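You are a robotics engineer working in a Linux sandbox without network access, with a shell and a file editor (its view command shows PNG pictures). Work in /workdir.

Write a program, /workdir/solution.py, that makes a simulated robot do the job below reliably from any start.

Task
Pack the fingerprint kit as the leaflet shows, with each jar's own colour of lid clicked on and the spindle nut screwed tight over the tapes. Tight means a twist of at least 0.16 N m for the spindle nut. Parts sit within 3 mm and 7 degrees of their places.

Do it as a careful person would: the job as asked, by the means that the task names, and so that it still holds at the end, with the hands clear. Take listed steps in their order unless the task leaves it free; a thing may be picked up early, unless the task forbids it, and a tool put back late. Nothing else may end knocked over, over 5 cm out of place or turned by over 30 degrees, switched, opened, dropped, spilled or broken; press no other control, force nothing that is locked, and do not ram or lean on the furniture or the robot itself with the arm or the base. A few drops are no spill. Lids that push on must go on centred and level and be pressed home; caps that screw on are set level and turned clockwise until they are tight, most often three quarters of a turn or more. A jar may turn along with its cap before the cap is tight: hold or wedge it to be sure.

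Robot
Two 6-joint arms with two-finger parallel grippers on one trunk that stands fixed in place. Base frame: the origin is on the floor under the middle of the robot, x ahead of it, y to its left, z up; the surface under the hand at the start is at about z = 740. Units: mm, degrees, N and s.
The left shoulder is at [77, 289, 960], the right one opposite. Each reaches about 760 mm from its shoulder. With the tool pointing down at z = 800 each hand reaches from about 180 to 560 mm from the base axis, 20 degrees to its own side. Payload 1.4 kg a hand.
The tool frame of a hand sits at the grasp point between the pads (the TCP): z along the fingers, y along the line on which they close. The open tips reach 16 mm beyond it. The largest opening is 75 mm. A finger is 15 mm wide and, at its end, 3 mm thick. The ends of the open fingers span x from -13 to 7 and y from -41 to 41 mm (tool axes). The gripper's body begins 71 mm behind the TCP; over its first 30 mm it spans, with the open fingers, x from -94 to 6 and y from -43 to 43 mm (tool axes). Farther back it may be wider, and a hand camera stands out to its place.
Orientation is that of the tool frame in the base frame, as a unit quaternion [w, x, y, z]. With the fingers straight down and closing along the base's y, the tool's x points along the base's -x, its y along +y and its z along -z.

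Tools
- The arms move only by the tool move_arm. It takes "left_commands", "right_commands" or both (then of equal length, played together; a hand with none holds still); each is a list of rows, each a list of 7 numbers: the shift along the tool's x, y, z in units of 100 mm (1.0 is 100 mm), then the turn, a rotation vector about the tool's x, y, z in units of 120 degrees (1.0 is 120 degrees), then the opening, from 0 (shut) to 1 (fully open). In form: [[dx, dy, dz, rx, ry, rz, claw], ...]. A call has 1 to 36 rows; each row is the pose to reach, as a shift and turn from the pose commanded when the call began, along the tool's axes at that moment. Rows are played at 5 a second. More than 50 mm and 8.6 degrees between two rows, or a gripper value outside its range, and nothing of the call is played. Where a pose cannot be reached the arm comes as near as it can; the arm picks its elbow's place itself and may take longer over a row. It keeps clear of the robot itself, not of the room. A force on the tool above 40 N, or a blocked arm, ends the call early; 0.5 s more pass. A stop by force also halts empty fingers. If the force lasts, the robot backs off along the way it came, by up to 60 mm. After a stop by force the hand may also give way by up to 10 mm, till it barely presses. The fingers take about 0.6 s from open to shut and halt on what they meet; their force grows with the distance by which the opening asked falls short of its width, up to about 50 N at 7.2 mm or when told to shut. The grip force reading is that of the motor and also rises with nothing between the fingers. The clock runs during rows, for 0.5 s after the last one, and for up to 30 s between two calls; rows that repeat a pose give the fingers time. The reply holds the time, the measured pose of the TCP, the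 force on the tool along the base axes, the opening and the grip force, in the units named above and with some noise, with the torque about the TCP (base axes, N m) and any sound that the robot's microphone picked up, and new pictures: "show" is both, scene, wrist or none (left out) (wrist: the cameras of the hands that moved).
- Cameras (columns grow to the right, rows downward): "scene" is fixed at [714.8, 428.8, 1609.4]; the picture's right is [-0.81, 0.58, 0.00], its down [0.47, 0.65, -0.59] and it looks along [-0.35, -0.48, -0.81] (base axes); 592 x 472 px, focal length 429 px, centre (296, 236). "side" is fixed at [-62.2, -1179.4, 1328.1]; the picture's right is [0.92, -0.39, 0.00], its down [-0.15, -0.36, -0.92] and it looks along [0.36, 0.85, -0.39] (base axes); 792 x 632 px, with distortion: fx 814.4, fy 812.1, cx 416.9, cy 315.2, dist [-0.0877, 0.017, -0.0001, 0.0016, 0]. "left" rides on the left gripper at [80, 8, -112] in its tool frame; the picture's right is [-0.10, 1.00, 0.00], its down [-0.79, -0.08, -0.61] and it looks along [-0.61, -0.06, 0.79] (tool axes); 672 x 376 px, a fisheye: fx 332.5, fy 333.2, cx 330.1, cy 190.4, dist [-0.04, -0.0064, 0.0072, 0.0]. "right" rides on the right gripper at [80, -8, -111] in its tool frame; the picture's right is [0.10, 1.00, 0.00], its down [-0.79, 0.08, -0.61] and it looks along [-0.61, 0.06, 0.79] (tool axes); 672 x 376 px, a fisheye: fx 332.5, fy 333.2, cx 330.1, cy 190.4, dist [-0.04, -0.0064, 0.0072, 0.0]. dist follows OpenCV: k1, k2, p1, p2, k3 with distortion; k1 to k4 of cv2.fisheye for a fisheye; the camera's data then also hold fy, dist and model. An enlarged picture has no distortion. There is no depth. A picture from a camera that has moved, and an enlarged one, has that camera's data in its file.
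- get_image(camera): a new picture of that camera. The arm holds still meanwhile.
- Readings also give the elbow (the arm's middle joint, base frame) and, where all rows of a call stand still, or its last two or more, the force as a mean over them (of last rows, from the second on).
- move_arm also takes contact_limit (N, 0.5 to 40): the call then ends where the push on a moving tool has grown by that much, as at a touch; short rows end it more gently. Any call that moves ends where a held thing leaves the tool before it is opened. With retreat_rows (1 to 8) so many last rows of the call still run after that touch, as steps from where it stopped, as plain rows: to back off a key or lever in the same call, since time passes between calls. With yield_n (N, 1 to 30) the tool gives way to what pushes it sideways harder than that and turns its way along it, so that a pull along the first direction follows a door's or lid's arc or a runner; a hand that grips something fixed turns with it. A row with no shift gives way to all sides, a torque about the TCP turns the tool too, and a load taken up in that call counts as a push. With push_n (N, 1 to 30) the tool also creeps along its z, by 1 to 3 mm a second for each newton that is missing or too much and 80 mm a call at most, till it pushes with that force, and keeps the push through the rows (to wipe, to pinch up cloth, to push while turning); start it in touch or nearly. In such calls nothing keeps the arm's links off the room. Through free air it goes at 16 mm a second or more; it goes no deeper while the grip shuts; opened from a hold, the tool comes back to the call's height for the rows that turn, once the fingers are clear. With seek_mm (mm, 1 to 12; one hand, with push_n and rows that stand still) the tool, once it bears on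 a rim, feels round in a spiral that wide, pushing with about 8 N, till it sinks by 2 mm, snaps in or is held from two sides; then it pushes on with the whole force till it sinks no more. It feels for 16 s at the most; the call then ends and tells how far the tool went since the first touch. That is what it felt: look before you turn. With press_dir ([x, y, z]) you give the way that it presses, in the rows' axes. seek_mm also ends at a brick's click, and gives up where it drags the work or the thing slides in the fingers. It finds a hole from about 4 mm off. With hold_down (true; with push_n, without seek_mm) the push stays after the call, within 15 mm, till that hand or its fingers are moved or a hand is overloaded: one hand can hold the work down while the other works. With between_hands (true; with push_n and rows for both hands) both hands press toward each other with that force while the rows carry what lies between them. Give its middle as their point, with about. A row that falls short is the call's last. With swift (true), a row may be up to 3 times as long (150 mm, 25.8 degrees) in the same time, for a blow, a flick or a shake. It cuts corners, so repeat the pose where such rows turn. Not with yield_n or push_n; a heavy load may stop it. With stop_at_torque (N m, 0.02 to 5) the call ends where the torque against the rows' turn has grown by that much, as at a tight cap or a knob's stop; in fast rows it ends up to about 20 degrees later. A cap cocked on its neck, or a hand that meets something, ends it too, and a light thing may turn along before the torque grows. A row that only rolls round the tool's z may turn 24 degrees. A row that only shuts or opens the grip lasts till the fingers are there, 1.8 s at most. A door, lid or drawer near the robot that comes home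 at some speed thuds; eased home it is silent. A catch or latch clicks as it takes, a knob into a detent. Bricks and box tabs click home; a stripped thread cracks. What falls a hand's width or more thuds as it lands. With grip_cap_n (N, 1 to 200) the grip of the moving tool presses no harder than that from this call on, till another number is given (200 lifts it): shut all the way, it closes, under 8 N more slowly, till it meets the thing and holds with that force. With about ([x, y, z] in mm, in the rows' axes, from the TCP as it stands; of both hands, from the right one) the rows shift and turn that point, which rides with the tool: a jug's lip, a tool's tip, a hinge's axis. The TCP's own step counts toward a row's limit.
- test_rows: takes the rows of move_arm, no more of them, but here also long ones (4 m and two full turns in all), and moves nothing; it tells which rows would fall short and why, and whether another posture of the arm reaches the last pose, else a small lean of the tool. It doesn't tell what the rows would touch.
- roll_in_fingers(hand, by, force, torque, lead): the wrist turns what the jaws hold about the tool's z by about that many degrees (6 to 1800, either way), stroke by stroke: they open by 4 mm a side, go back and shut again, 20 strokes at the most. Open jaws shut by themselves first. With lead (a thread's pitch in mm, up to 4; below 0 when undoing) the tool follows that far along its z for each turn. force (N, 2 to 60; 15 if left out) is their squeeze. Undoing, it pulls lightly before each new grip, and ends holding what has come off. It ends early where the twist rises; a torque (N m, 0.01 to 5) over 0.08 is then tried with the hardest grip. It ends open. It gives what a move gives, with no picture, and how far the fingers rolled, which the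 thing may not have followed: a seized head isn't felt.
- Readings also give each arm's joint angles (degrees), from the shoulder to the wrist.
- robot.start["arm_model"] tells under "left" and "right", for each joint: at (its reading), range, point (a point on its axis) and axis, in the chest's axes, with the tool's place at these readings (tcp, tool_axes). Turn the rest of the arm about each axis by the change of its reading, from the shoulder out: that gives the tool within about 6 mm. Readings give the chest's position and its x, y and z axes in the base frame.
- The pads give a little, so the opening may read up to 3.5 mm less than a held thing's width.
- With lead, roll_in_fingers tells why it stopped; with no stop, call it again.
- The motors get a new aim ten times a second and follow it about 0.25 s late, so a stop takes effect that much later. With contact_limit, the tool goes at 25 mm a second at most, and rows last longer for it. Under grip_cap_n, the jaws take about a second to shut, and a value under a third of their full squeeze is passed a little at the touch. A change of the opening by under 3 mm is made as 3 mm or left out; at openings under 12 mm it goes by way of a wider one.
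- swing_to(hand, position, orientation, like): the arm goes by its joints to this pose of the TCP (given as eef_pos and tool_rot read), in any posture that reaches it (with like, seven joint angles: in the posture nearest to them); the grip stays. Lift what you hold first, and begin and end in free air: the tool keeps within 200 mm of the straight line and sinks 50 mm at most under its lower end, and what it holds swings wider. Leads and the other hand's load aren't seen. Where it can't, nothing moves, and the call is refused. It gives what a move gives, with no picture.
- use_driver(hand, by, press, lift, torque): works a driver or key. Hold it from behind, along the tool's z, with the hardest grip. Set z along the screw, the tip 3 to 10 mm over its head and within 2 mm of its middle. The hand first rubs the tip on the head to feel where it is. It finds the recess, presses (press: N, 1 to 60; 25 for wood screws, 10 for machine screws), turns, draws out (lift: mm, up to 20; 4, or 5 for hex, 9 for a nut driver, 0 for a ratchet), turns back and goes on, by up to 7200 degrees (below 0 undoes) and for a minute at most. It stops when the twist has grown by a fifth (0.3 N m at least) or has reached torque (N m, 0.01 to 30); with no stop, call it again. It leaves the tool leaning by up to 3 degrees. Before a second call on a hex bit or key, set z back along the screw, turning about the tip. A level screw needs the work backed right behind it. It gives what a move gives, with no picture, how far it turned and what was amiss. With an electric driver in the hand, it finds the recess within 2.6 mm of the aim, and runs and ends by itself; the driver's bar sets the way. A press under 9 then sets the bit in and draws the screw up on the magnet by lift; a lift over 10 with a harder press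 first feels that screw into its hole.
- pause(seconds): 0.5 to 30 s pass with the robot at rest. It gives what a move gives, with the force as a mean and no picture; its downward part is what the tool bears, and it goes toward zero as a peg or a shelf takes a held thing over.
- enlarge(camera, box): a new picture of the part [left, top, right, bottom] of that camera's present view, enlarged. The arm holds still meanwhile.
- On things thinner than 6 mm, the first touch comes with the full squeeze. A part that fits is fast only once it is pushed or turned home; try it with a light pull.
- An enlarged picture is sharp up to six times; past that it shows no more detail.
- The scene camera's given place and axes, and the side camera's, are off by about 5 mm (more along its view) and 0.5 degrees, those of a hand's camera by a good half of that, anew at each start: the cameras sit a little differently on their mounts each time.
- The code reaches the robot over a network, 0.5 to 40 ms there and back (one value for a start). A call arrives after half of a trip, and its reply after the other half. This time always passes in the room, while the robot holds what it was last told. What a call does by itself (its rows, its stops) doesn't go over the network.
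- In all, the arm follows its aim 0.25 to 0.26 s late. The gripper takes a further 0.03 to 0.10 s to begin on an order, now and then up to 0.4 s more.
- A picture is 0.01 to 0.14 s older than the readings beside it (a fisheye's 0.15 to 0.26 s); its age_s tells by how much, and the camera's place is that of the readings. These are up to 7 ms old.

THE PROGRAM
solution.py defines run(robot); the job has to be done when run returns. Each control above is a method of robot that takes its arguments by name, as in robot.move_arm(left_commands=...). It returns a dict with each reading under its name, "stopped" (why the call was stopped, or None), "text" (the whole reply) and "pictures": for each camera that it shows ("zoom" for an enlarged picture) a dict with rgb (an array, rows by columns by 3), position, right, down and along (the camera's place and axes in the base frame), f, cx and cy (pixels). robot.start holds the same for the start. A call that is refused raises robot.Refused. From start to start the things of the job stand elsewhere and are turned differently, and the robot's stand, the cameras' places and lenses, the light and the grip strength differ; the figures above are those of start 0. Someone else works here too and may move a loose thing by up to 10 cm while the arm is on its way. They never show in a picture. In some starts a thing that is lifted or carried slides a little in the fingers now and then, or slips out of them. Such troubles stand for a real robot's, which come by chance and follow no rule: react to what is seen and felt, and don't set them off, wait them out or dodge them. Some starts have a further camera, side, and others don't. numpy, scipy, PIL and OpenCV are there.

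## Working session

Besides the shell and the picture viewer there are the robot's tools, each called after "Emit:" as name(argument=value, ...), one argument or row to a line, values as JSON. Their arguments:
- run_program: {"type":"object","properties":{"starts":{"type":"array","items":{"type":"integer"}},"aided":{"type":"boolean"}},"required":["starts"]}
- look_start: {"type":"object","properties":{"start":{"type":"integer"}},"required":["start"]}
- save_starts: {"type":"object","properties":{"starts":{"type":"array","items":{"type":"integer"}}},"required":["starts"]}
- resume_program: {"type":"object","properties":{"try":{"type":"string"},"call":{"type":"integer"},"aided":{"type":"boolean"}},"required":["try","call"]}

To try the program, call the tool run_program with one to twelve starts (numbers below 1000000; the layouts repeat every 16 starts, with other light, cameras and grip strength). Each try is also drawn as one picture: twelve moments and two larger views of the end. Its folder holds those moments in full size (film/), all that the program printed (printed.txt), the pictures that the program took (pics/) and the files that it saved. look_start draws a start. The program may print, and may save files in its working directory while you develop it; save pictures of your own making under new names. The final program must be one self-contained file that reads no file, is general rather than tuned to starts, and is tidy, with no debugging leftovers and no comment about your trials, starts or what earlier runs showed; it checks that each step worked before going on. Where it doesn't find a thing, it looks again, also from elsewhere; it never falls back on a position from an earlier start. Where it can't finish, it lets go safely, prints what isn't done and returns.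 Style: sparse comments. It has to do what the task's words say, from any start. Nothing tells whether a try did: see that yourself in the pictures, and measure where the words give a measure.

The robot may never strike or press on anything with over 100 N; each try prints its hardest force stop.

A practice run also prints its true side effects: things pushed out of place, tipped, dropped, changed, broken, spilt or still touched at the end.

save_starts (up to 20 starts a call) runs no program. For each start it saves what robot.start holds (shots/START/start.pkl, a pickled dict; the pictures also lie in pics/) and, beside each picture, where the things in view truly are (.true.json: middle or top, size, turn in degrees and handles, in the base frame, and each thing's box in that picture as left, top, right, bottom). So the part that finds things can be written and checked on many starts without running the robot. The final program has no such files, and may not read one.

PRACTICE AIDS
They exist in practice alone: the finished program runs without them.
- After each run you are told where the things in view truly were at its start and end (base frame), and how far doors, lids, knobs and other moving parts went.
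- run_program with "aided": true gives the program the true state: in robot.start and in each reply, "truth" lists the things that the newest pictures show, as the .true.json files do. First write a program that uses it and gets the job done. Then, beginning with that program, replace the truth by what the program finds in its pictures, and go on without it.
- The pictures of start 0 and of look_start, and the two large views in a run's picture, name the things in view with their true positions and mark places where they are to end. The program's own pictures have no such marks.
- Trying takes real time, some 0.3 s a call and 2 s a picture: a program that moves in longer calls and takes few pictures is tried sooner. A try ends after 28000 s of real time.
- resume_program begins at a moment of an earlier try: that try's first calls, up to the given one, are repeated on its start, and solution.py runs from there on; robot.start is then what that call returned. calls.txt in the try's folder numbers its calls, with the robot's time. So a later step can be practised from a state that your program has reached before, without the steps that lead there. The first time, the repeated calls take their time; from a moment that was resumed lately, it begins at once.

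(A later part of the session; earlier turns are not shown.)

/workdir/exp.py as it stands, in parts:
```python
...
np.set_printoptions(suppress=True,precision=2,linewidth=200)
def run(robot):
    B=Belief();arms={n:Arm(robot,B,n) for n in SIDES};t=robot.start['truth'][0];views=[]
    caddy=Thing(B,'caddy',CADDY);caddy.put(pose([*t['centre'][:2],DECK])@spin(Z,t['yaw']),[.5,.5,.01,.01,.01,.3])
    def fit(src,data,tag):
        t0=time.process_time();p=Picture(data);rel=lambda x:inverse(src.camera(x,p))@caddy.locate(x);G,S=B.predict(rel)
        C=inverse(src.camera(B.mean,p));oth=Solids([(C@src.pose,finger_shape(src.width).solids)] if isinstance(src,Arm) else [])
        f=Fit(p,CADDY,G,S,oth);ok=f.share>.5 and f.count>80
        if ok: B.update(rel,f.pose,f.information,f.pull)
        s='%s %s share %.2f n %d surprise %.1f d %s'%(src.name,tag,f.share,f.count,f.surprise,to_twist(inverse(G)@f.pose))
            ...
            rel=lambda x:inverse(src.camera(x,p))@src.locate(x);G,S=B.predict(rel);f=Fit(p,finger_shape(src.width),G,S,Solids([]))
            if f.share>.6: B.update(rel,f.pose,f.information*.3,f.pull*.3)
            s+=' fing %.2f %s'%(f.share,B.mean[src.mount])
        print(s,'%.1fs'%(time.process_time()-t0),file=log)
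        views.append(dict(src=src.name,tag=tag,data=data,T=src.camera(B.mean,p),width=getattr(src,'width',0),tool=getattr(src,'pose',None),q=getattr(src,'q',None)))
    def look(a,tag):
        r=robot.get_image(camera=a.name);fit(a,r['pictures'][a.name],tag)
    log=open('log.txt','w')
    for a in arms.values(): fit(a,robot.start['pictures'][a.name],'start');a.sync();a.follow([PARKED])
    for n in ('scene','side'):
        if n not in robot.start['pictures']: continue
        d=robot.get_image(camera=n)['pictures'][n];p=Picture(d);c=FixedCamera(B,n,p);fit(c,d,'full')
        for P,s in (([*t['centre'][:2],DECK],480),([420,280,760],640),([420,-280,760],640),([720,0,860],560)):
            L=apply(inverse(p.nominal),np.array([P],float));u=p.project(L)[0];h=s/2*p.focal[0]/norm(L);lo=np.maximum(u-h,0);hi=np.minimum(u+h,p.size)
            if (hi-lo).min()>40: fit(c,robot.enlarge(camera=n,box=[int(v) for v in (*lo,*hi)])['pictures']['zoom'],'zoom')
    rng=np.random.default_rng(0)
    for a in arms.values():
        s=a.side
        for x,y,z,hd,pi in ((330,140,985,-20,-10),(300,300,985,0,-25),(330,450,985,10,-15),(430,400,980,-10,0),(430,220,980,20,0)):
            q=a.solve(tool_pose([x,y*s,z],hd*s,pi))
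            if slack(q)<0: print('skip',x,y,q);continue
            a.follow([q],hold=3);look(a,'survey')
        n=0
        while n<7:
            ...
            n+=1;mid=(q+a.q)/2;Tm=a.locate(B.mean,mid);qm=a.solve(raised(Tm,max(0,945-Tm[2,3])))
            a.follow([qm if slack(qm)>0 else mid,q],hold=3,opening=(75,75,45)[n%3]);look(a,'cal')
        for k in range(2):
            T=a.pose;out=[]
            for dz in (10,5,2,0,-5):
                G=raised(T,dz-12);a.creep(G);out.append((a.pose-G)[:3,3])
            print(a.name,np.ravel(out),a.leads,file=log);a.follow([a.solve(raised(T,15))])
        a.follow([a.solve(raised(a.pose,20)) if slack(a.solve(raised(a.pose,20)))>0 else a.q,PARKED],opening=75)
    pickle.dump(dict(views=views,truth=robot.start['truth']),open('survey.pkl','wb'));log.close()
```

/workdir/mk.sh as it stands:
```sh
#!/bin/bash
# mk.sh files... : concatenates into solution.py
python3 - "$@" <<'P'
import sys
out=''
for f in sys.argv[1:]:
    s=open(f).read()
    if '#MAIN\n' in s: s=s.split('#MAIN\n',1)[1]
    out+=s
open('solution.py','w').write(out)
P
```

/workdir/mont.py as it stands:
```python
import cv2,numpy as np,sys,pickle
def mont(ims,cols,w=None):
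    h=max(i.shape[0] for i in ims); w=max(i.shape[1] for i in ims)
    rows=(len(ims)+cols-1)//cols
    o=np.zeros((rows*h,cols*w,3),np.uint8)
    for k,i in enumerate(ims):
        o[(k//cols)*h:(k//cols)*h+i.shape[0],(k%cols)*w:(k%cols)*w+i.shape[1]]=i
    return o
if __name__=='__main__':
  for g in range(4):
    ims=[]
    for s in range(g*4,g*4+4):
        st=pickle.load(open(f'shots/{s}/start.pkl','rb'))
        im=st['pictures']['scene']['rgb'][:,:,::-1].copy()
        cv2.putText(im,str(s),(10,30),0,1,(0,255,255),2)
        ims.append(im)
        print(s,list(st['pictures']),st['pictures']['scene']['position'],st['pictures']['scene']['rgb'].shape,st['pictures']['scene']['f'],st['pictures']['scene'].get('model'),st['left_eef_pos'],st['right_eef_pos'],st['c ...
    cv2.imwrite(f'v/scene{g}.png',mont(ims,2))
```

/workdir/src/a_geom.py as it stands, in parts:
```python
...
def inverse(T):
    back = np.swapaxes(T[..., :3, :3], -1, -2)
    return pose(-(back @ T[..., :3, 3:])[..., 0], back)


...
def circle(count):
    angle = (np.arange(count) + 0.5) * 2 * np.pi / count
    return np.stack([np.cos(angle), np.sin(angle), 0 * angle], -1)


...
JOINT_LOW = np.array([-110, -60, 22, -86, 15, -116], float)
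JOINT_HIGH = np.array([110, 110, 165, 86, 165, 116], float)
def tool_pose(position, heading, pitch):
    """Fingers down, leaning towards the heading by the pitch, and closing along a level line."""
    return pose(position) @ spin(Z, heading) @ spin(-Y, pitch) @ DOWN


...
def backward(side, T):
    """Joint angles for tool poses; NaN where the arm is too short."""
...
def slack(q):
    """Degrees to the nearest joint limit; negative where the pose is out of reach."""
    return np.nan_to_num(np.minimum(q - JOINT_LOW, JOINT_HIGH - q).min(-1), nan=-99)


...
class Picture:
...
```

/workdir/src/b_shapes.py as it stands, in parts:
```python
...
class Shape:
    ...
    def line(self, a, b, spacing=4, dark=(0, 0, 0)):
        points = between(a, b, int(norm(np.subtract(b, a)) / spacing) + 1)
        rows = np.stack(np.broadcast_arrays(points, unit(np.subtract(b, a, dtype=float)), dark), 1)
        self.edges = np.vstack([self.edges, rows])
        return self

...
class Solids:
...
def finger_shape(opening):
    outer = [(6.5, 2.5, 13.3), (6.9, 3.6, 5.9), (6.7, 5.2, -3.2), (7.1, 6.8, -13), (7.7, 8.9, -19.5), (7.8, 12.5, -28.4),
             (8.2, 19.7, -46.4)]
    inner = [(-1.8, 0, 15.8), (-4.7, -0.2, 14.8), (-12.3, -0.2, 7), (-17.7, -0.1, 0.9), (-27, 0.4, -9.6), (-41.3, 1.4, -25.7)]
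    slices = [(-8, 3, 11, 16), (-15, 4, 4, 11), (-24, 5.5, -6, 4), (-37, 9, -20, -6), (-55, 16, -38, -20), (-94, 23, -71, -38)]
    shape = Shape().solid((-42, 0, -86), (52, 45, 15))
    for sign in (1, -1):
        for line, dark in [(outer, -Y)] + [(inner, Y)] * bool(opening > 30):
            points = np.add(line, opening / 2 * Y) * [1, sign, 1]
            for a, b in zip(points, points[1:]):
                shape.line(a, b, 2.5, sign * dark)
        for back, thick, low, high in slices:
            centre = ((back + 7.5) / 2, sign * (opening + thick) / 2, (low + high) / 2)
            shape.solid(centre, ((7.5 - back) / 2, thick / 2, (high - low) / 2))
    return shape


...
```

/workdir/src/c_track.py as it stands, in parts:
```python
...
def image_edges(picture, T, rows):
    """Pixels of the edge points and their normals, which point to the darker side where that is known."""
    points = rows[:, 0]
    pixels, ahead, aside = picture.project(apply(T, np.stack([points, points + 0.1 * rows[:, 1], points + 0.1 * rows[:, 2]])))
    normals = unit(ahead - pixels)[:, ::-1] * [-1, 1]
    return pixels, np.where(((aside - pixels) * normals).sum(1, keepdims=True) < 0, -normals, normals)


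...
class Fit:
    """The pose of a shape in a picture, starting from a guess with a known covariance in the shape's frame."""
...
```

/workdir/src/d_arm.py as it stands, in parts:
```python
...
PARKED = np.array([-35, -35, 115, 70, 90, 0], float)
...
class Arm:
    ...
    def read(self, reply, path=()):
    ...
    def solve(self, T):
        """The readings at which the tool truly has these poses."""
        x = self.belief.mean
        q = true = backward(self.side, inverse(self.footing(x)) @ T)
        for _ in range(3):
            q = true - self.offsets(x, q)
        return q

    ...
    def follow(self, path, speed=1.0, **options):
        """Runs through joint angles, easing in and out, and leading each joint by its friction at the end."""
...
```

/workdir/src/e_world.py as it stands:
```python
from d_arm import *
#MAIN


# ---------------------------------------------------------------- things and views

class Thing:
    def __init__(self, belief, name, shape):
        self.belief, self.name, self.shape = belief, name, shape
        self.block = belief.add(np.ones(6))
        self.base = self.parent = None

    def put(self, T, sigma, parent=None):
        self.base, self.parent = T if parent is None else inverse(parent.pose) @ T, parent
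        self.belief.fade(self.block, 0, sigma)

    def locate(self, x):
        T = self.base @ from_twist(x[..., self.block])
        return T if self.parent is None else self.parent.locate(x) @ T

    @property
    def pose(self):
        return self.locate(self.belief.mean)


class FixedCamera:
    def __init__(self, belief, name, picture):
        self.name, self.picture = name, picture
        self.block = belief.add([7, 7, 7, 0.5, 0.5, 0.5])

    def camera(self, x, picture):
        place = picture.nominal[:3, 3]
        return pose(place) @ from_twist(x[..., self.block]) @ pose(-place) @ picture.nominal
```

```bash
cd /workdir && cat > t2.py <<'E'
import sys;sys.path.insert(0,'src')
from e_world import *
from mont import mont
import pickle
V=[v for v in pickle.load(open('runs/010_start0/survey.pkl','rb'))['views'] if v['tag']=='cal'];ims=[]
for v in V[:6]:
    p=Picture(v['data']);G=inverse(v['T'])@v['tool'];f=Fit(p,finger_shape(v['width']),G,np.diag([.2,.2,.2,.02,.02,.02])**2,Solids([]))
    im=cv2.resize(p.rgb[180:376,170:520,::-1],None,fx=2.8,fy=2.8,interpolation=cv2.INTER_CUBIC)
    for q,h in zip((image_edges(p,f.pose,f.rows)[0]-[170,180]+.5)*2.8-.5,f.hits): cv2.circle(im,tuple((q*16).round().astype(int)),20,(0,255,0) if h else (255,0,255),-1,cv2.LINE_AA,4)
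    ims.append(im);print(v['width'],f.share,np.median(f.strength))
cv2.imwrite('v/a.png',mont(ims,2))
E
python3 t2.py
```

```text
75.1 0.875 0.2885064
45.0 0.8942307692307693 0.65458924
75.1 0.7307692307692307 0.16099703
75.1 0.6057692307692307 0.17374164
45.0 0.5576923076923077 0.16423832
75.1 0.5576923076923077 0.09489535
```

View /workdir/v/a.png

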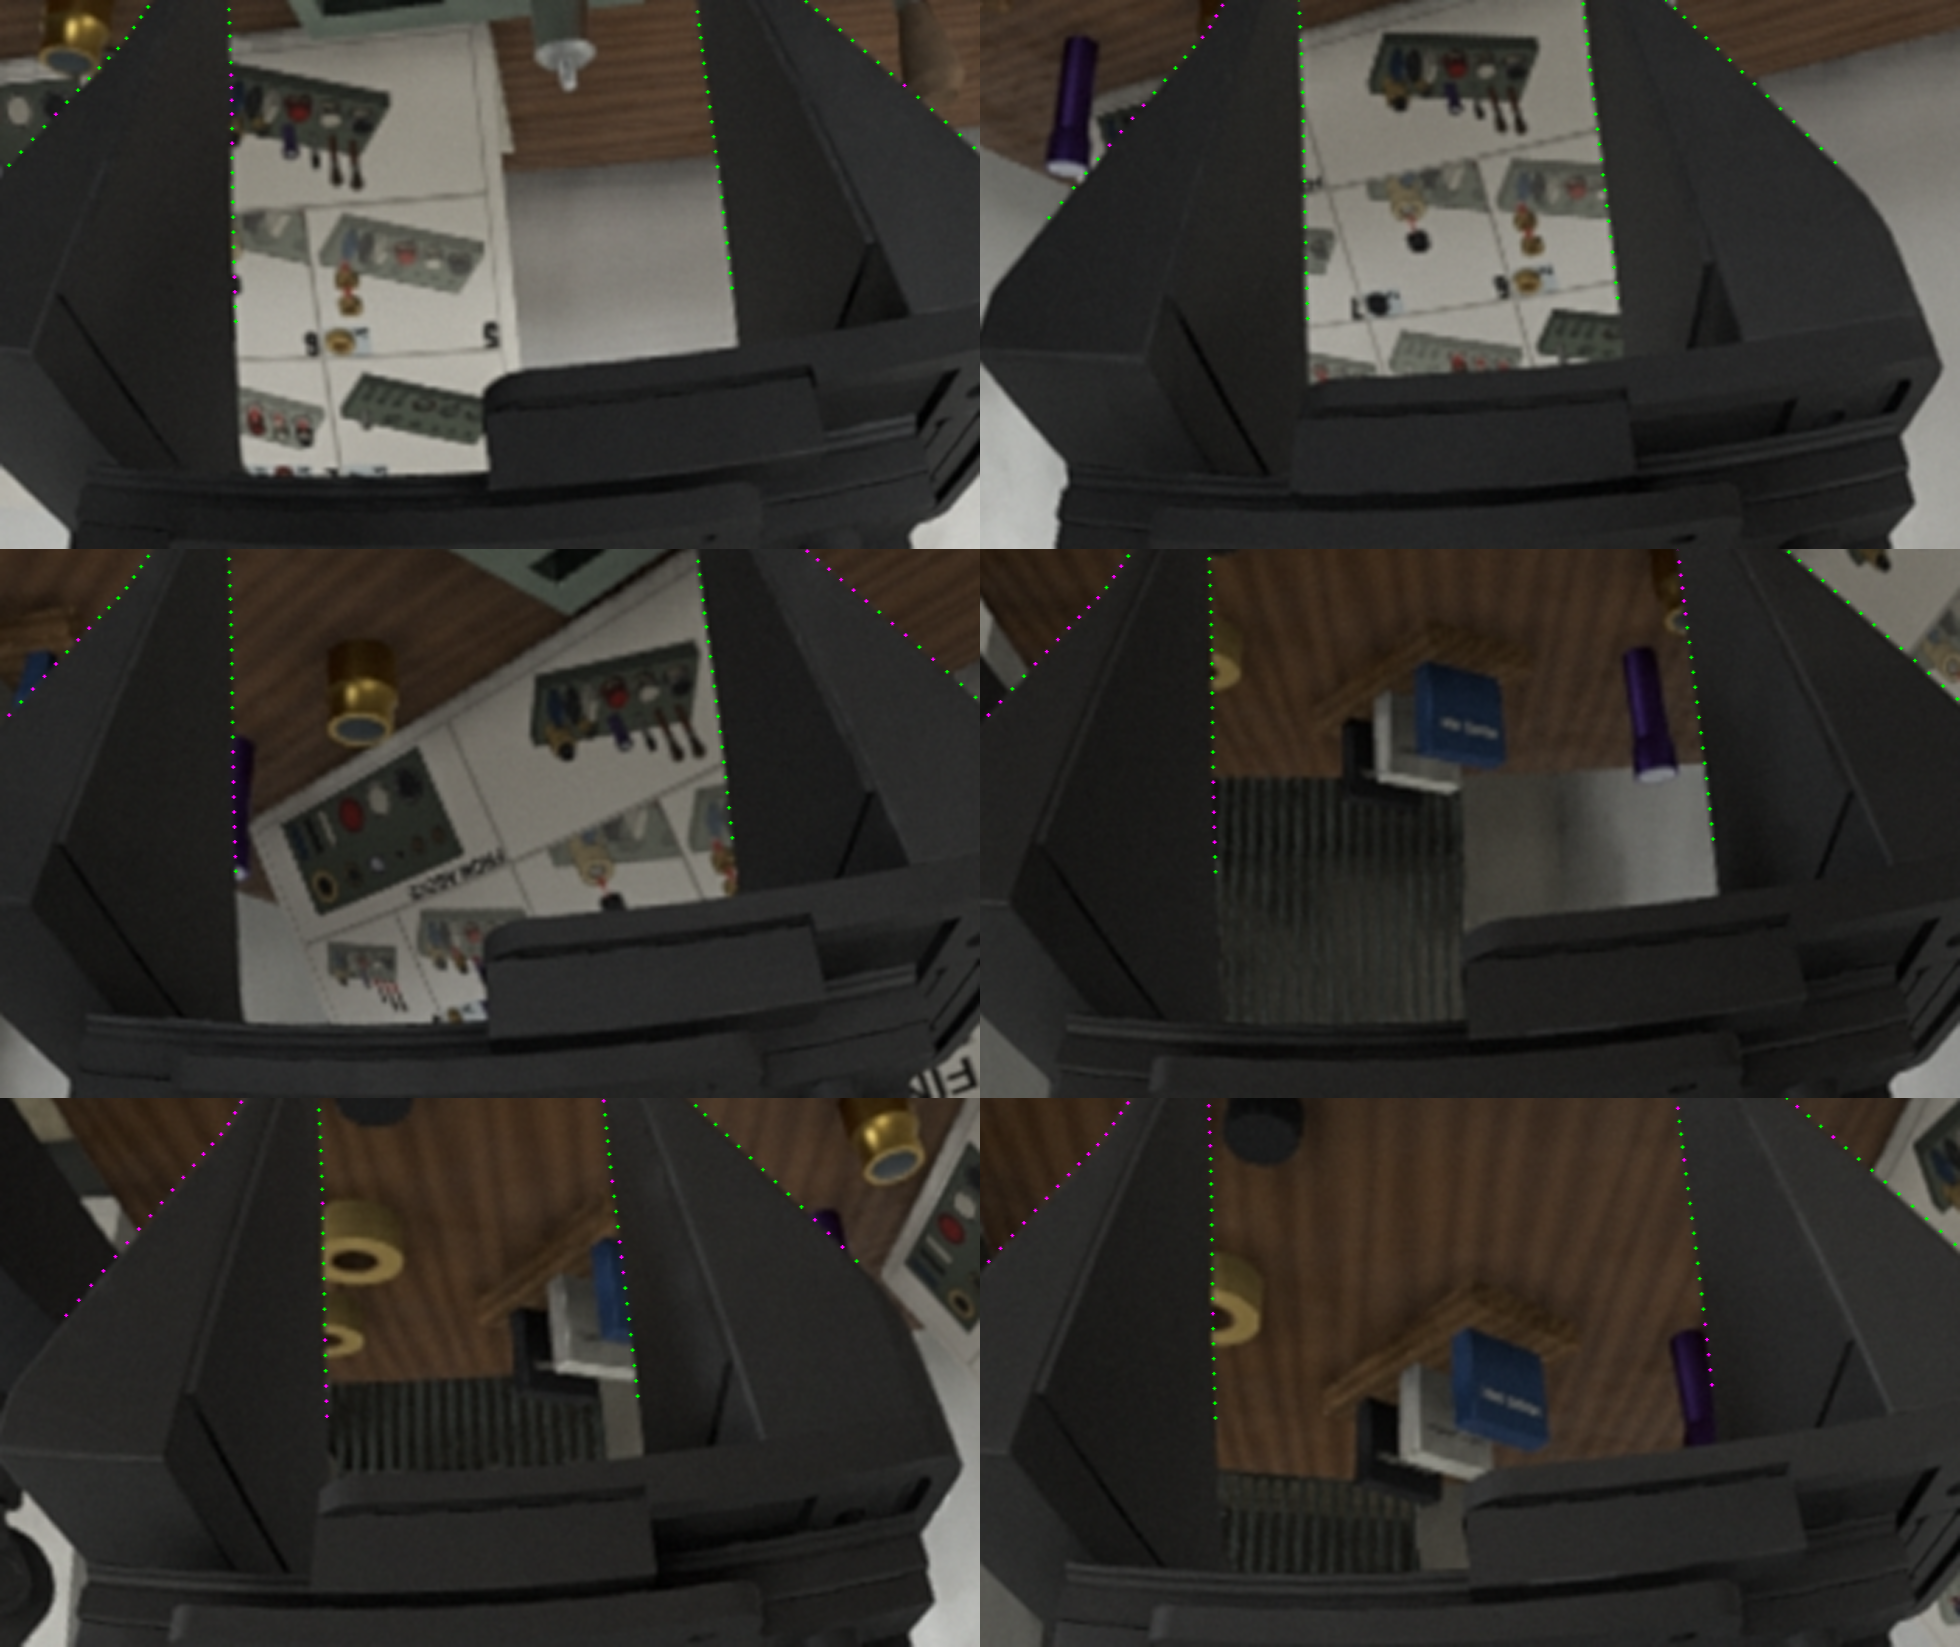

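```bash
cd /workdir && python3 - <<'E'
s=open('src/b_shapes.py').read()
s=s.replace("for line, dark in [(outer, -Y)] + [(inner, Y)] * bool(opening > 30):","for line in (outer, inner) if opening > 30 else (outer,):").replace("shape.line(a, b, 2.5, sign * dark)","shape.line(a, b, 2.5)")
open('src/b_shapes.py','w').write(s)
s=open('exp.py').read()
i=s.index("    rng=np.random");j=s.index("    pickle.dump")
s=s[:i]+'''    for a in arms.values():
        s=a.side
        for x,y,z,hd,pi in SURVEY:
            q=np.clip(a.solve(tool_pose([x,y*s,z],hd*s,pi)),JOINT_LOW,JOINT_HIGH)
            a.follow([q],hold=2);look(a,'cal')
        a.follow([PARKED])
'''+s[j:]
s=s.replace("def run(","SURVEY=((250,330,965,0,0),(290,130,965,-20,0),(330,30,940,-45,30),(370,90,935,-110,-15),(430,170,945,60,0),(480,320,945,0,8),(420,450,945,-75,0),(280,480,965,10,0))\ndef run(")
open('exp.py','w').write(s)
import sys;sys.path.insert(0,'src')
from exp import *
for v in SURVEY:
    q=backward(1,tool_pose(v[:3],*v[3:]));print(v,q,slack(q))
E
./mk.sh src/[a-e]_*.py exp.py
```

```text
(250, 330, 965, 0, 0) [ -7.31  -7.79 115.25  72.54  90.    -7.31] 13.457088497191364
(290, 130, 965, -20, 0) [34.29 12.36 94.26 73.38 90.   14.29] 12.619589600662707
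(330, 30, 940, -45, 30) [ 45.     7.17 108.45  34.38  90.    -0.  ] 51.618690207154756
(370, 90, 935, -110, -15) [ 45.97  32.42  77.05  77.22 103.46 -63.24] 8.782211260337462
(430, 170, 945, 60, 0) [13.19 29.61 75.12 75.28 90.   73.19] 10.722594567742036
(480, 320, 945, 0, 8) [-2.6  37.04 62.55 72.42 89.64 -2.57] 13.579893554195834
(420, 450, 945, -75, 0) [-16.14  25.75  80.84  73.4   90.   -91.14] 12.596798159139453
(280, 480, 965, 10, 0) [-35.47  11.24  95.62  73.14  90.   -25.47] 12.859037679816538
```

Emit:
run_program(
  starts=[96,97,98,99,100,101,102,103],
  aided=true,
)

```text
start 96: the program ran to its end; ended at 70 s after 48 calls; force stops 0; side effects: none; picture: runs/011_start96/film.png
truly, at the start (base frame, mm): kit caddy middle [383.0, -36.0, 788.0], turned 5.0 degrees; powder jar middle [244.0, 143.0, 763.0], turned -52.0 degrees; powder jar middle [378.0, 354.0, 763.0], turned -165.0 degrees; powder jar middle [554.0, 276.0, 763.0], turned 99.0 degrees; powder brush middle [454.0, 245.0, 813.0], turned -94.0 degrees; powder brush middle [447.0, 141.0, 813.0], turned -94.0 degrees; magnetic wand middle [451.0, 193.0, 797.0], turned -94.0 degrees; card pack middle [407.0, -379.0, 781.0], turned -120.0 degrees; card pack middle [383.0, -421.0, 781.0], turned -120.0 degrees; ink box middle [431.0, -337.0, 781.0], turned -120.0 degrees; ultraviolet torch middle [553.0, -347.0, 783.0], turned 137.0 degrees; brass loupe middle [547.0, -223.0, 762.0], turned -136.0 degrees; lifting tape roll middle [271.0, -316.0, 752.0], turned 0.0 degrees; lifting tape roll middle [232.0, -424.0, 752.0], turned -110.0 degrees; jar lid middle [370.0, 265.0, 747.0], turned 87.0 degrees; jar lid middle [360.0, 162.0, 747.0], turned -32.0 degrees
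truly, at the end (base frame, mm): kit caddy middle [383.0, -36.0, 788.0], turned 5.0 degrees; powder jar middle [244.0, 143.0, 763.0], turned -52.0 degrees; powder jar middle [378.0, 354.0, 763.0], turned -165.0 degrees; powder jar middle [554.0, 276.0, 763.0], turned 99.0 degrees; powder brush middle [454.0, 245.0, 813.0], turned -94.0 degrees; powder brush middle [447.0, 141.0, 813.0], turned -94.0 degrees; magnetic wand middle [451.0, 193.0, 797.0], turned -94.0 degrees; card pack middle [407.0, -379.0, 781.0], turned -120.0 degrees; card pack middle [383.0, -421.0, 781.0], turned -120.0 degrees; ink box middle [431.0, -337.0, 781.0], turned -120.0 degrees; ultraviolet torch middle [553.0, -347.0, 783.0], turned 137.0 degrees; brass loupe middle [547.0, -223.0, 762.0], turned -136.0 degrees; lifting tape roll middle [271.0, -316.0, 752.0], turned 0.0 degrees; lifting tape roll middle [232.0, -424.0, 752.0], turned -110.0 degrees; jar lid middle [370.0, 265.0, 747.0], turned 87.0 degrees; jar lid middle [360.0, 162.0, 747.0], turned -32.0 degrees

start 97: the program ran to its end; ended at 71 s after 48 calls; force stops 0; side effects: none; picture: runs/011_start97/film.png
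truly, at the start (base frame, mm): kit caddy middle [486.0, 30.0, 788.0], turned -174.0 degrees; powder jar middle [376.0, 467.0, 763.0], turned 107.0 degrees; powder jar middle [467.0, 210.0, 763.0], turned 123.0 degrees; powder jar middle [324.0, 242.0, 763.0], turned -171.0 degrees; powder brush middle [546.0, 406.0, 813.0], turned -94.0 degrees; powder brush middle [539.0, 302.0, 813.0], turned -94.0 degrees; magnetic wand middle [542.0, 354.0, 797.0], turned -94.0 degrees; card pack middle [633.0, -242.0, 781.0], turned -86.0 degrees; card pack middle [636.0, -290.0, 781.0], turned -86.0 degrees; ink box middle [630.0, -194.0, 781.0], turned -86.0 degrees; ultraviolet torch middle [445.0, -322.0, 783.0], turned 72.0 degrees; brass loupe middle [473.0, -153.0, 762.0], turned -148.0 degrees; lifting tape roll middle [517.0, -280.0, 752.0], turned 11.0 degrees; lifting tape roll middle [295.0, -235.0, 752.0], turned 72.0 degrees; jar lid middle [700.0, 295.0, 747.0], turned 161.0 degrees; jar lid middle [405.0, 326.0, 747.0], turned 49.0 degrees
truly, at the end (base frame, mm): kit caddy middle [486.0, 30.0, 788.0], turned -174.0 degrees; powder jar middle [376.0, 467.0, 763.0], turned 107.0 degrees; powder jar middle [467.0, 210.0, 763.0], turned 123.0 degrees; powder jar middle [324.0, 242.0, 763.0], turned -171.0 degrees; powder brush middle [546.0, 406.0, 813.0], turned -94.0 degrees; powder brush middle [539.0, 302.0, 813.0], turned -94.0 degrees; magnetic wand middle [542.0, 354.0, 797.0], turned -94.0 degrees; card pack middle [633.0, -242.0, 781.0], turned -86.0 degrees; card pack middle [636.0, -290.0, 781.0], turned -86.0 degrees; ink box middle [630.0, -194.0, 781.0], turned -86.0 degrees; ultraviolet torch middle [445.0, -322.0, 783.0], turned 72.0 degrees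; brass loupe middle [473.0, -153.0, 762.0], turned -148.0 degrees; lifting tape roll middle [517.0, -280.0, 752.0], turned 11.0 degrees; lifting tape roll middle [295.0, -235.0, 752.0], turned 72.0 degrees; jar lid middle [700.0, 295.0, 747.0], turned 161.0 degrees; jar lid middle [405.0, 326.0, 747.0], turned 49.0 degrees

start 98: the program ran to its end; ended at 70 s after 48 calls; force stops 0; side effects: none; picture: runs/011_start98/film.png
truly, at the start (base frame, mm): kit caddy middle [481.0, -86.0, 788.0], turned -87.0 degrees; powder jar middle [310.0, -34.0, 763.0], turned -91.0 degrees; powder jar middle [380.0, 157.0, 763.0], turned 69.0 degrees; powder jar middle [332.0, 50.0, 763.0], turned -22.0 degrees; powder brush middle [573.0, 254.0, 813.0], turned -109.0 degrees; powder brush middle [538.0, 156.0, 813.0], turned -109.0 degrees; magnetic wand middle [556.0, 205.0, 797.0], turned -109.0 degrees; card pack middle [551.0, -418.0, 781.0], turned -88.0 degrees; card pack middle [553.0, -466.0, 781.0], turned -88.0 degrees; ink box middle [550.0, -370.0, 781.0], turned -88.0 degrees; ultraviolet torch middle [547.0, -546.0, 783.0], turned -129.0 degrees; brass loupe middle [322.0, -279.0, 762.0], turned -85.0 degrees; lifting tape roll middle [661.0, -351.0, 752.0], turned 177.0 degrees; lifting tape roll middle [452.0, -401.0, 752.0], turned 12.0 degrees; jar lid middle [629.0, 52.0, 747.0], turned -69.0 degrees; jar lid middle [295.0, 241.0, 747.0], turned -149.0 degrees
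truly, at the end (base frame, mm): kit caddy middle [481.0, -86.0, 788.0], turned -87.0 degrees; powder jar middle [310.0, -34.0, 763.0], turned -91.0 degrees; powder jar middle [380.0, 157.0, 763.0], turned 69.0 degrees; powder jar middle [332.0, 50.0, 763.0], turned -22.0 degrees; powder brush middle [573.0, 254.0, 813.0], turned -109.0 degrees; powder brush middle [538.0, 156.0, 813.0], turned -109.0 degrees; magnetic wand middle [556.0, 205.0, 797.0], turned -109.0 degrees; card pack middle [551.0, -418.0, 781.0], turned -88.0 degrees; card pack middle [553.0, -466.0, 781.0], turned -88.0 degrees; ink box middle [550.0, -370.0, 781.0], turned -88.0 degrees; ultraviolet torch middle [547.0, -546.0, 783.0], turned -129.0 degrees; brass loupe middle [322.0, -279.0, 762.0], turned -85.0 degrees; lifting tape roll middle [661.0, -351.0, 752.0], turned 177.0 degrees; lifting tape roll middle [452.0, -401.0, 752.0], turned 12.0 degrees; jar lid middle [629.0, 52.0, 747.0], turned -69.0 degrees; jar lid middle [295.0, 241.0, 747.0], turned -149.0 degrees

start 99: the program ran to its end; ended at 72 s after 48 calls; force stops 0; side effects: none; picture: runs/011_start99/film.png
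truly, at the start (base frame, mm): kit caddy middle [361.0, -87.0, 788.0], turned -88.0 degrees; powder jar middle [317.0, 145.0, 763.0], turned 95.0 degrees; powder jar middle [225.0, 144.0, 763.0], turned 168.0 degrees; powder jar middle [329.0, 274.0, 763.0], turned 127.0 degrees; powder brush middle [459.0, 253.0, 813.0], turned -91.0 degrees; powder brush middle [457.0, 149.0, 813.0], turned -91.0 degrees; magnetic wand middle [458.0, 201.0, 797.0], turned -91.0 degrees; card pack middle [348.0, -355.0, 781.0], turned -96.0 degrees; card pack middle [344.0, -403.0, 781.0], turned -96.0 degrees; ink box middle [353.0, -307.0, 781.0], turned -96.0 degrees; ultraviolet torch middle [470.0, -303.0, 783.0], turned -88.0 degrees; brass loupe middle [196.0, -23.0, 762.0], turned 154.0 degrees; lifting tape roll middle [522.0, -390.0, 752.0], turned -91.0 degrees; lifting tape roll middle [312.0, -502.0, 752.0], turned -42.0 degrees; jar lid middle [533.0, 164.0, 747.0], turned 110.0 degrees; jar lid middle [471.0, 365.0, 747.0], turned 15.0 degrees
truly, at the end (base frame, mm): kit caddy middle [361.0, -87.0, 788.0], turned -88.0 degrees; powder jar middle [317.0, 145.0, 763.0], turned 95.0 degrees; powder jar middle [225.0, 144.0, 763.0], turned 168.0 degrees; powder jar middle [329.0, 274.0, 763.0], turned 127.0 degrees; powder brush middle [459.0, 253.0, 813.0], turned -91.0 degrees; powder brush middle [457.0, 149.0, 813.0], turned -91.0 degrees; magnetic wand middle [458.0, 201.0, 797.0], turned -91.0 degrees; card pack middle [348.0, -355.0, 781.0], turned -96.0 degrees; card pack middle [344.0, -403.0, 781.0], turned -96.0 degrees; ink box middle [353.0, -307.0, 781.0], turned -96.0 degrees; ultraviolet torch middle [470.0, -303.0, 783.0], turned -88.0 degrees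; brass loupe middle [196.0, -23.0, 762.0], turned 154.0 degrees; lifting tape roll middle [522.0, -390.0, 752.0], turned -91.0 degrees; lifting tape roll middle [312.0, -502.0, 752.0], turned -42.0 degrees; jar lid middle [533.0, 164.0, 747.0], turned 110.0 degrees; jar lid middle [471.0, 365.0, 747.0], turned 15.0 degrees

start 100: the program ran to its end; ended at 71 s after 48 calls; force stops 0; side effects: none; picture: runs/011_start100/film.png
truly, at the start (base frame, mm): kit caddy middle [445.0, -44.0, 788.0], turned 98.0 degrees; powder jar middle [249.0, -54.0, 763.0], turned -11.0 degrees; powder jar middle [338.0, 281.0, 763.0], turned -1.0 degrees; powder jar middle [375.0, 360.0, 763.0], turned 139.0 degrees; powder brush middle [488.0, 291.0, 813.0], turned -97.0 degrees; powder brush middle [474.0, 188.0, 813.0], turned -97.0 degrees; magnetic wand middle [481.0, 240.0, 797.0], turned -97.0 degrees; card pack middle [474.0, -322.0, 781.0], turned -79.0 degrees; card pack middle [483.0, -369.0, 781.0], turned -79.0 degrees; ink box middle [465.0, -274.0, 781.0], turned -79.0 degrees; ultraviolet torch middle [321.0, -390.0, 783.0], turned 47.0 degrees; brass loupe middle [257.0, -428.0, 762.0], turned -51.0 degrees; lifting tape roll middle [274.0, -233.0, 752.0], turned 83.0 degrees; lifting tape roll middle [440.0, -457.0, 752.0], turned -123.0 degrees; jar lid middle [281.0, 24.0, 747.0], turned 48.0 degrees; jar lid middle [622.0, 404.0, 747.0], turned 101.0 degrees
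truly, at the end (base frame, mm): kit caddy middle [445.0, -44.0, 788.0], turned 98.0 degrees; powder jar middle [249.0, -54.0, 763.0], turned -11.0 degrees; powder jar middle [338.0, 281.0, 763.0], turned -1.0 degrees; powder jar middle [375.0, 360.0, 763.0], turned 139.0 degrees; powder brush middle [488.0, 291.0, 813.0], turned -97.0 degrees; powder brush middle [474.0, 188.0, 813.0], turned -97.0 degrees; magnetic wand middle [481.0, 240.0, 797.0], turned -97.0 degrees; card pack middle [474.0, -322.0, 781.0], turned -79.0 degrees; card pack middle [483.0, -369.0, 781.0], turned -79.0 degrees; ink box middle [465.0, -274.0, 781.0], turned -79.0 degrees; ultraviolet torch middle [321.0, -390.0, 783.0], turned 47.0 degrees; brass loupe middle [257.0, -428.0, 762.0], turned -51.0 degrees; lifting tape roll middle [274.0, -233.0, 752.0], turned 83.0 degrees; lifting tape roll middle [440.0, -457.0, 752.0], turned -123.0 degrees; jar lid middle [281.0, 24.0, 747.0], turned 48.0 degrees; jar lid middle [622.0, 404.0, 747.0], turned 101.0 degrees

start 101: the program ran to its end; ended at 70 s after 48 calls; force stops 0; side effects: none; picture: runs/011_start101/film.png
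truly, at the start (base frame, mm): kit caddy middle [553.0, 1.0, 788.0], turned 90.0 degrees; powder jar middle [371.0, 307.0, 763.0], turned -6.0 degrees; powder jar middle [336.0, 464.0, 763.0], turned 40.0 degrees; powder jar middle [699.0, 342.0, 763.0], turned 39.0 degrees; powder brush middle [507.0, 330.0, 813.0], turned -121.0 degrees; powder brush middle [453.0, 242.0, 813.0], turned -121.0 degrees; magnetic wand middle [480.0, 286.0, 797.0], turned -121.0 degrees; card pack middle [523.0, -340.0, 781.0], turned -83.0 degrees; card pack middle [529.0, -387.0, 781.0], turned -83.0 degrees; ink box middle [517.0, -292.0, 781.0], turned -83.0 degrees; ultraviolet torch middle [598.0, -213.0, 783.0], turned 41.0 degrees; brass loupe middle [388.0, -370.0, 762.0], turned -27.0 degrees; lifting tape roll middle [351.0, -44.0, 752.0], turned -6.0 degrees; lifting tape roll middle [417.0, -258.0, 752.0], turned 94.0 degrees; jar lid middle [610.0, 356.0, 747.0], turned -153.0 degrees; jar lid middle [308.0, 236.0, 747.0], turned 135.0 degrees
truly, at the end (base frame, mm): kit caddy middle [553.0, 1.0, 788.0], turned 90.0 degrees; powder jar middle [371.0, 307.0, 763.0], turned -6.0 degrees; powder jar middle [336.0, 464.0, 763.0], turned 40.0 degrees; powder jar middle [699.0, 342.0, 763.0], turned 39.0 degrees; powder brush middle [507.0, 330.0, 813.0], turned -121.0 degrees; powder brush middle [453.0, 242.0, 813.0], turned -121.0 degrees; magnetic wand middle [480.0, 286.0, 797.0], turned -121.0 degrees; card pack middle [523.0, -340.0, 781.0], turned -83.0 degrees; card pack middle [529.0, -387.0, 781.0], turned -83.0 degrees; ink box middle [517.0, -292.0, 781.0], turned -83.0 degrees; ultraviolet torch middle [598.0, -213.0, 783.0], turned 41.0 degrees; brass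 loupe middle [388.0, -370.0, 762.0], turned -27.0 degrees; lifting tape roll middle [351.0, -44.0, 752.0], turned -6.0 degrees; lifting tape roll middle [417.0, -258.0, 752.0], turned 94.0 degrees; jar lid middle [610.0, 356.0, 747.0], turned -153.0 degrees; jar lid middle [308.0, 236.0, 747.0], turned 135.0 degrees

start 102: the program ran to its end; ended at 72 s after 48 calls; force stops 0; side effects: none; picture: runs/011_start102/film.png
truly, at the start (base frame, mm): kit caddy middle [379.0, -19.0, 788.0], turned -86.0 degrees; powder jar middle [192.0, 162.0, 763.0], turned 1.0 degrees; powder jar middle [284.0, 269.0, 763.0], turned 175.0 degrees; powder jar middle [394.0, 439.0, 763.0], turned 25.0 degrees; powder brush middle [376.0, 334.0, 813.0], turned -94.0 degrees; powder brush middle [369.0, 230.0, 813.0], turned -94.0 degrees; magnetic wand middle [372.0, 282.0, 797.0], turned -94.0 degrees; card pack middle [467.0, -299.0, 781.0], turned -120.0 degrees; card pack middle [443.0, -341.0, 781.0], turned -120.0 degrees; ink box middle [492.0, -258.0, 781.0], turned -120.0 degrees; ultraviolet torch middle [306.0, -456.0, 783.0], turned 93.0 degrees; brass loupe middle [524.0, -111.0, 762.0], turned 70.0 degrees; lifting tape roll middle [229.0, -155.0, 752.0], turned -93.0 degrees; lifting tape roll middle [203.0, -259.0, 752.0], turned 31.0 degrees; jar lid middle [204.0, 299.0, 747.0], turned 15.0 degrees; jar lid middle [534.0, 183.0, 747.0], turned -10.0 degrees
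truly, at the end (base frame, mm): kit caddy middle [379.0, -19.0, 788.0], turned -86.0 degrees; powder jar middle [192.0, 162.0, 763.0], turned 1.0 degrees; powder jar middle [284.0, 269.0, 763.0], turned 175.0 degrees; powder jar middle [394.0, 439.0, 763.0], turned 25.0 degrees; powder brush middle [376.0, 334.0, 813.0], turned -94.0 degrees; powder brush middle [369.0, 230.0, 813.0], turned -94.0 degrees; magnetic wand middle [372.0, 282.0, 797.0], turned -94.0 degrees; card pack middle [467.0, -299.0, 781.0], turned -120.0 degrees; card pack middle [443.0, -341.0, 781.0], turned -120.0 degrees; ink box middle [492.0, -258.0, 781.0], turned -120.0 degrees; ultraviolet torch middle [306.0, -456.0, 783.0], turned 93.0 degrees; brass loupe middle [524.0, -111.0, 762.0], turned 70.0 degrees; lifting tape roll middle [229.0, -155.0, 752.0], turned -93.0 degrees; lifting tape roll middle [203.0, -259.0, 752.0], turned 31.0 degrees; jar lid middle [204.0, 299.0, 747.0], turned 15.0 degrees; jar lid middle [534.0, 183.0, 747.0], turned -10.0 degrees

start 103: the program ran to its end; ended at 71 s after 48 calls; force stops 0; side effects: none; picture: runs/011_start103/film.png
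truly, at the start (base frame, mm): kit caddy middle [375.0, -84.0, 788.0], turned 97.0 degrees; powder jar middle [631.0, 214.0, 763.0], turned 151.0 degrees; powder jar middle [571.0, 30.0, 763.0], turned 86.0 degrees; powder jar middle [357.0, 137.0, 763.0], turned 109.0 degrees; powder brush middle [446.0, 255.0, 813.0], turned -87.0 degrees; powder brush middle [452.0, 151.0, 813.0], turned -87.0 degrees; magnetic wand middle [449.0, 203.0, 797.0], turned -87.0 degrees; card pack middle [487.0, -380.0, 781.0], turned -110.0 degrees; card pack middle [471.0, -425.0, 781.0], turned -110.0 degrees; ink box middle [503.0, -334.0, 781.0], turned -110.0 degrees; ultraviolet torch middle [608.0, -523.0, 783.0], turned 38.0 degrees; brass loupe middle [430.0, -515.0, 762.0], turned 173.0 degrees; lifting tape roll middle [353.0, -359.0, 752.0], turned -94.0 degrees; lifting tape roll middle [255.0, -321.0, 752.0], turned 133.0 degrees; jar lid middle [252.0, 152.0, 747.0], turned -136.0 degrees; jar lid middle [312.0, 370.0, 747.0], turned 52.0 degrees
truly, at the end (base frame, mm): kit caddy middle [375.0, -84.0, 788.0], turned 97.0 degrees; powder jar middle [631.0, 214.0, 763.0], turned 151.0 degrees; powder jar middle [571.0, 30.0, 763.0], turned 86.0 degrees; powder jar middle [357.0, 137.0, 763.0], turned 109.0 degrees; powder brush middle [446.0, 255.0, 813.0], turned -87.0 degrees; powder brush middle [452.0, 151.0, 813.0], turned -87.0 degrees; magnetic wand middle [449.0, 203.0, 797.0], turned -87.0 degrees; card pack middle [487.0, -380.0, 781.0], turned -110.0 degrees; card pack middle [471.0, -425.0, 781.0], turned -110.0 degrees; ink box middle [503.0, -334.0, 781.0], turned -110.0 degrees; ultraviolet torch middle [608.0, -523.0, 783.0], turned 38.0 degrees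; brass loupe middle [430.0, -515.0, 762.0], turned 173.0 degrees; lifting tape roll middle [353.0, -359.0, 752.0], turned -94.0 degrees; lifting tape roll middle [255.0, -321.0, 752.0], turned 133.0 degrees; jar lid middle [252.0, 152.0, 747.0], turned -136.0 degrees; jar lid middle [312.0, 370.0, 747.0], turned 52.0 degrees
```

```bash
cd /workdir && ls && wc -l src/*.py exp.py && cat mk.sh
```

```text
base.py
cal1.pkl
cam.py
exp.py
fingerG.npy
fitprof.py
lay.py
mk.sh
mont.py
old
pics
runs
shots
solution.py
src
start0
t.py
t2.py
v
  187 src/a_geom.py
  155 src/b_shapes.py
  168 src/c_track.py
  141 src/d_arm.py
   33 src/e_world.py
   37 exp.py
  721 total
#!/bin/bash
# mk.sh files... : concatenates into solution.py
python3 - "$@" <<'P'
import sys
out=''
for f in sys.argv[1:]:
    s=open(f).read()
    if '#MAIN\n' in s: s=s.split('#MAIN\n',1)[1]
    out+=s
open('solution.py','w').write(out)
P
```

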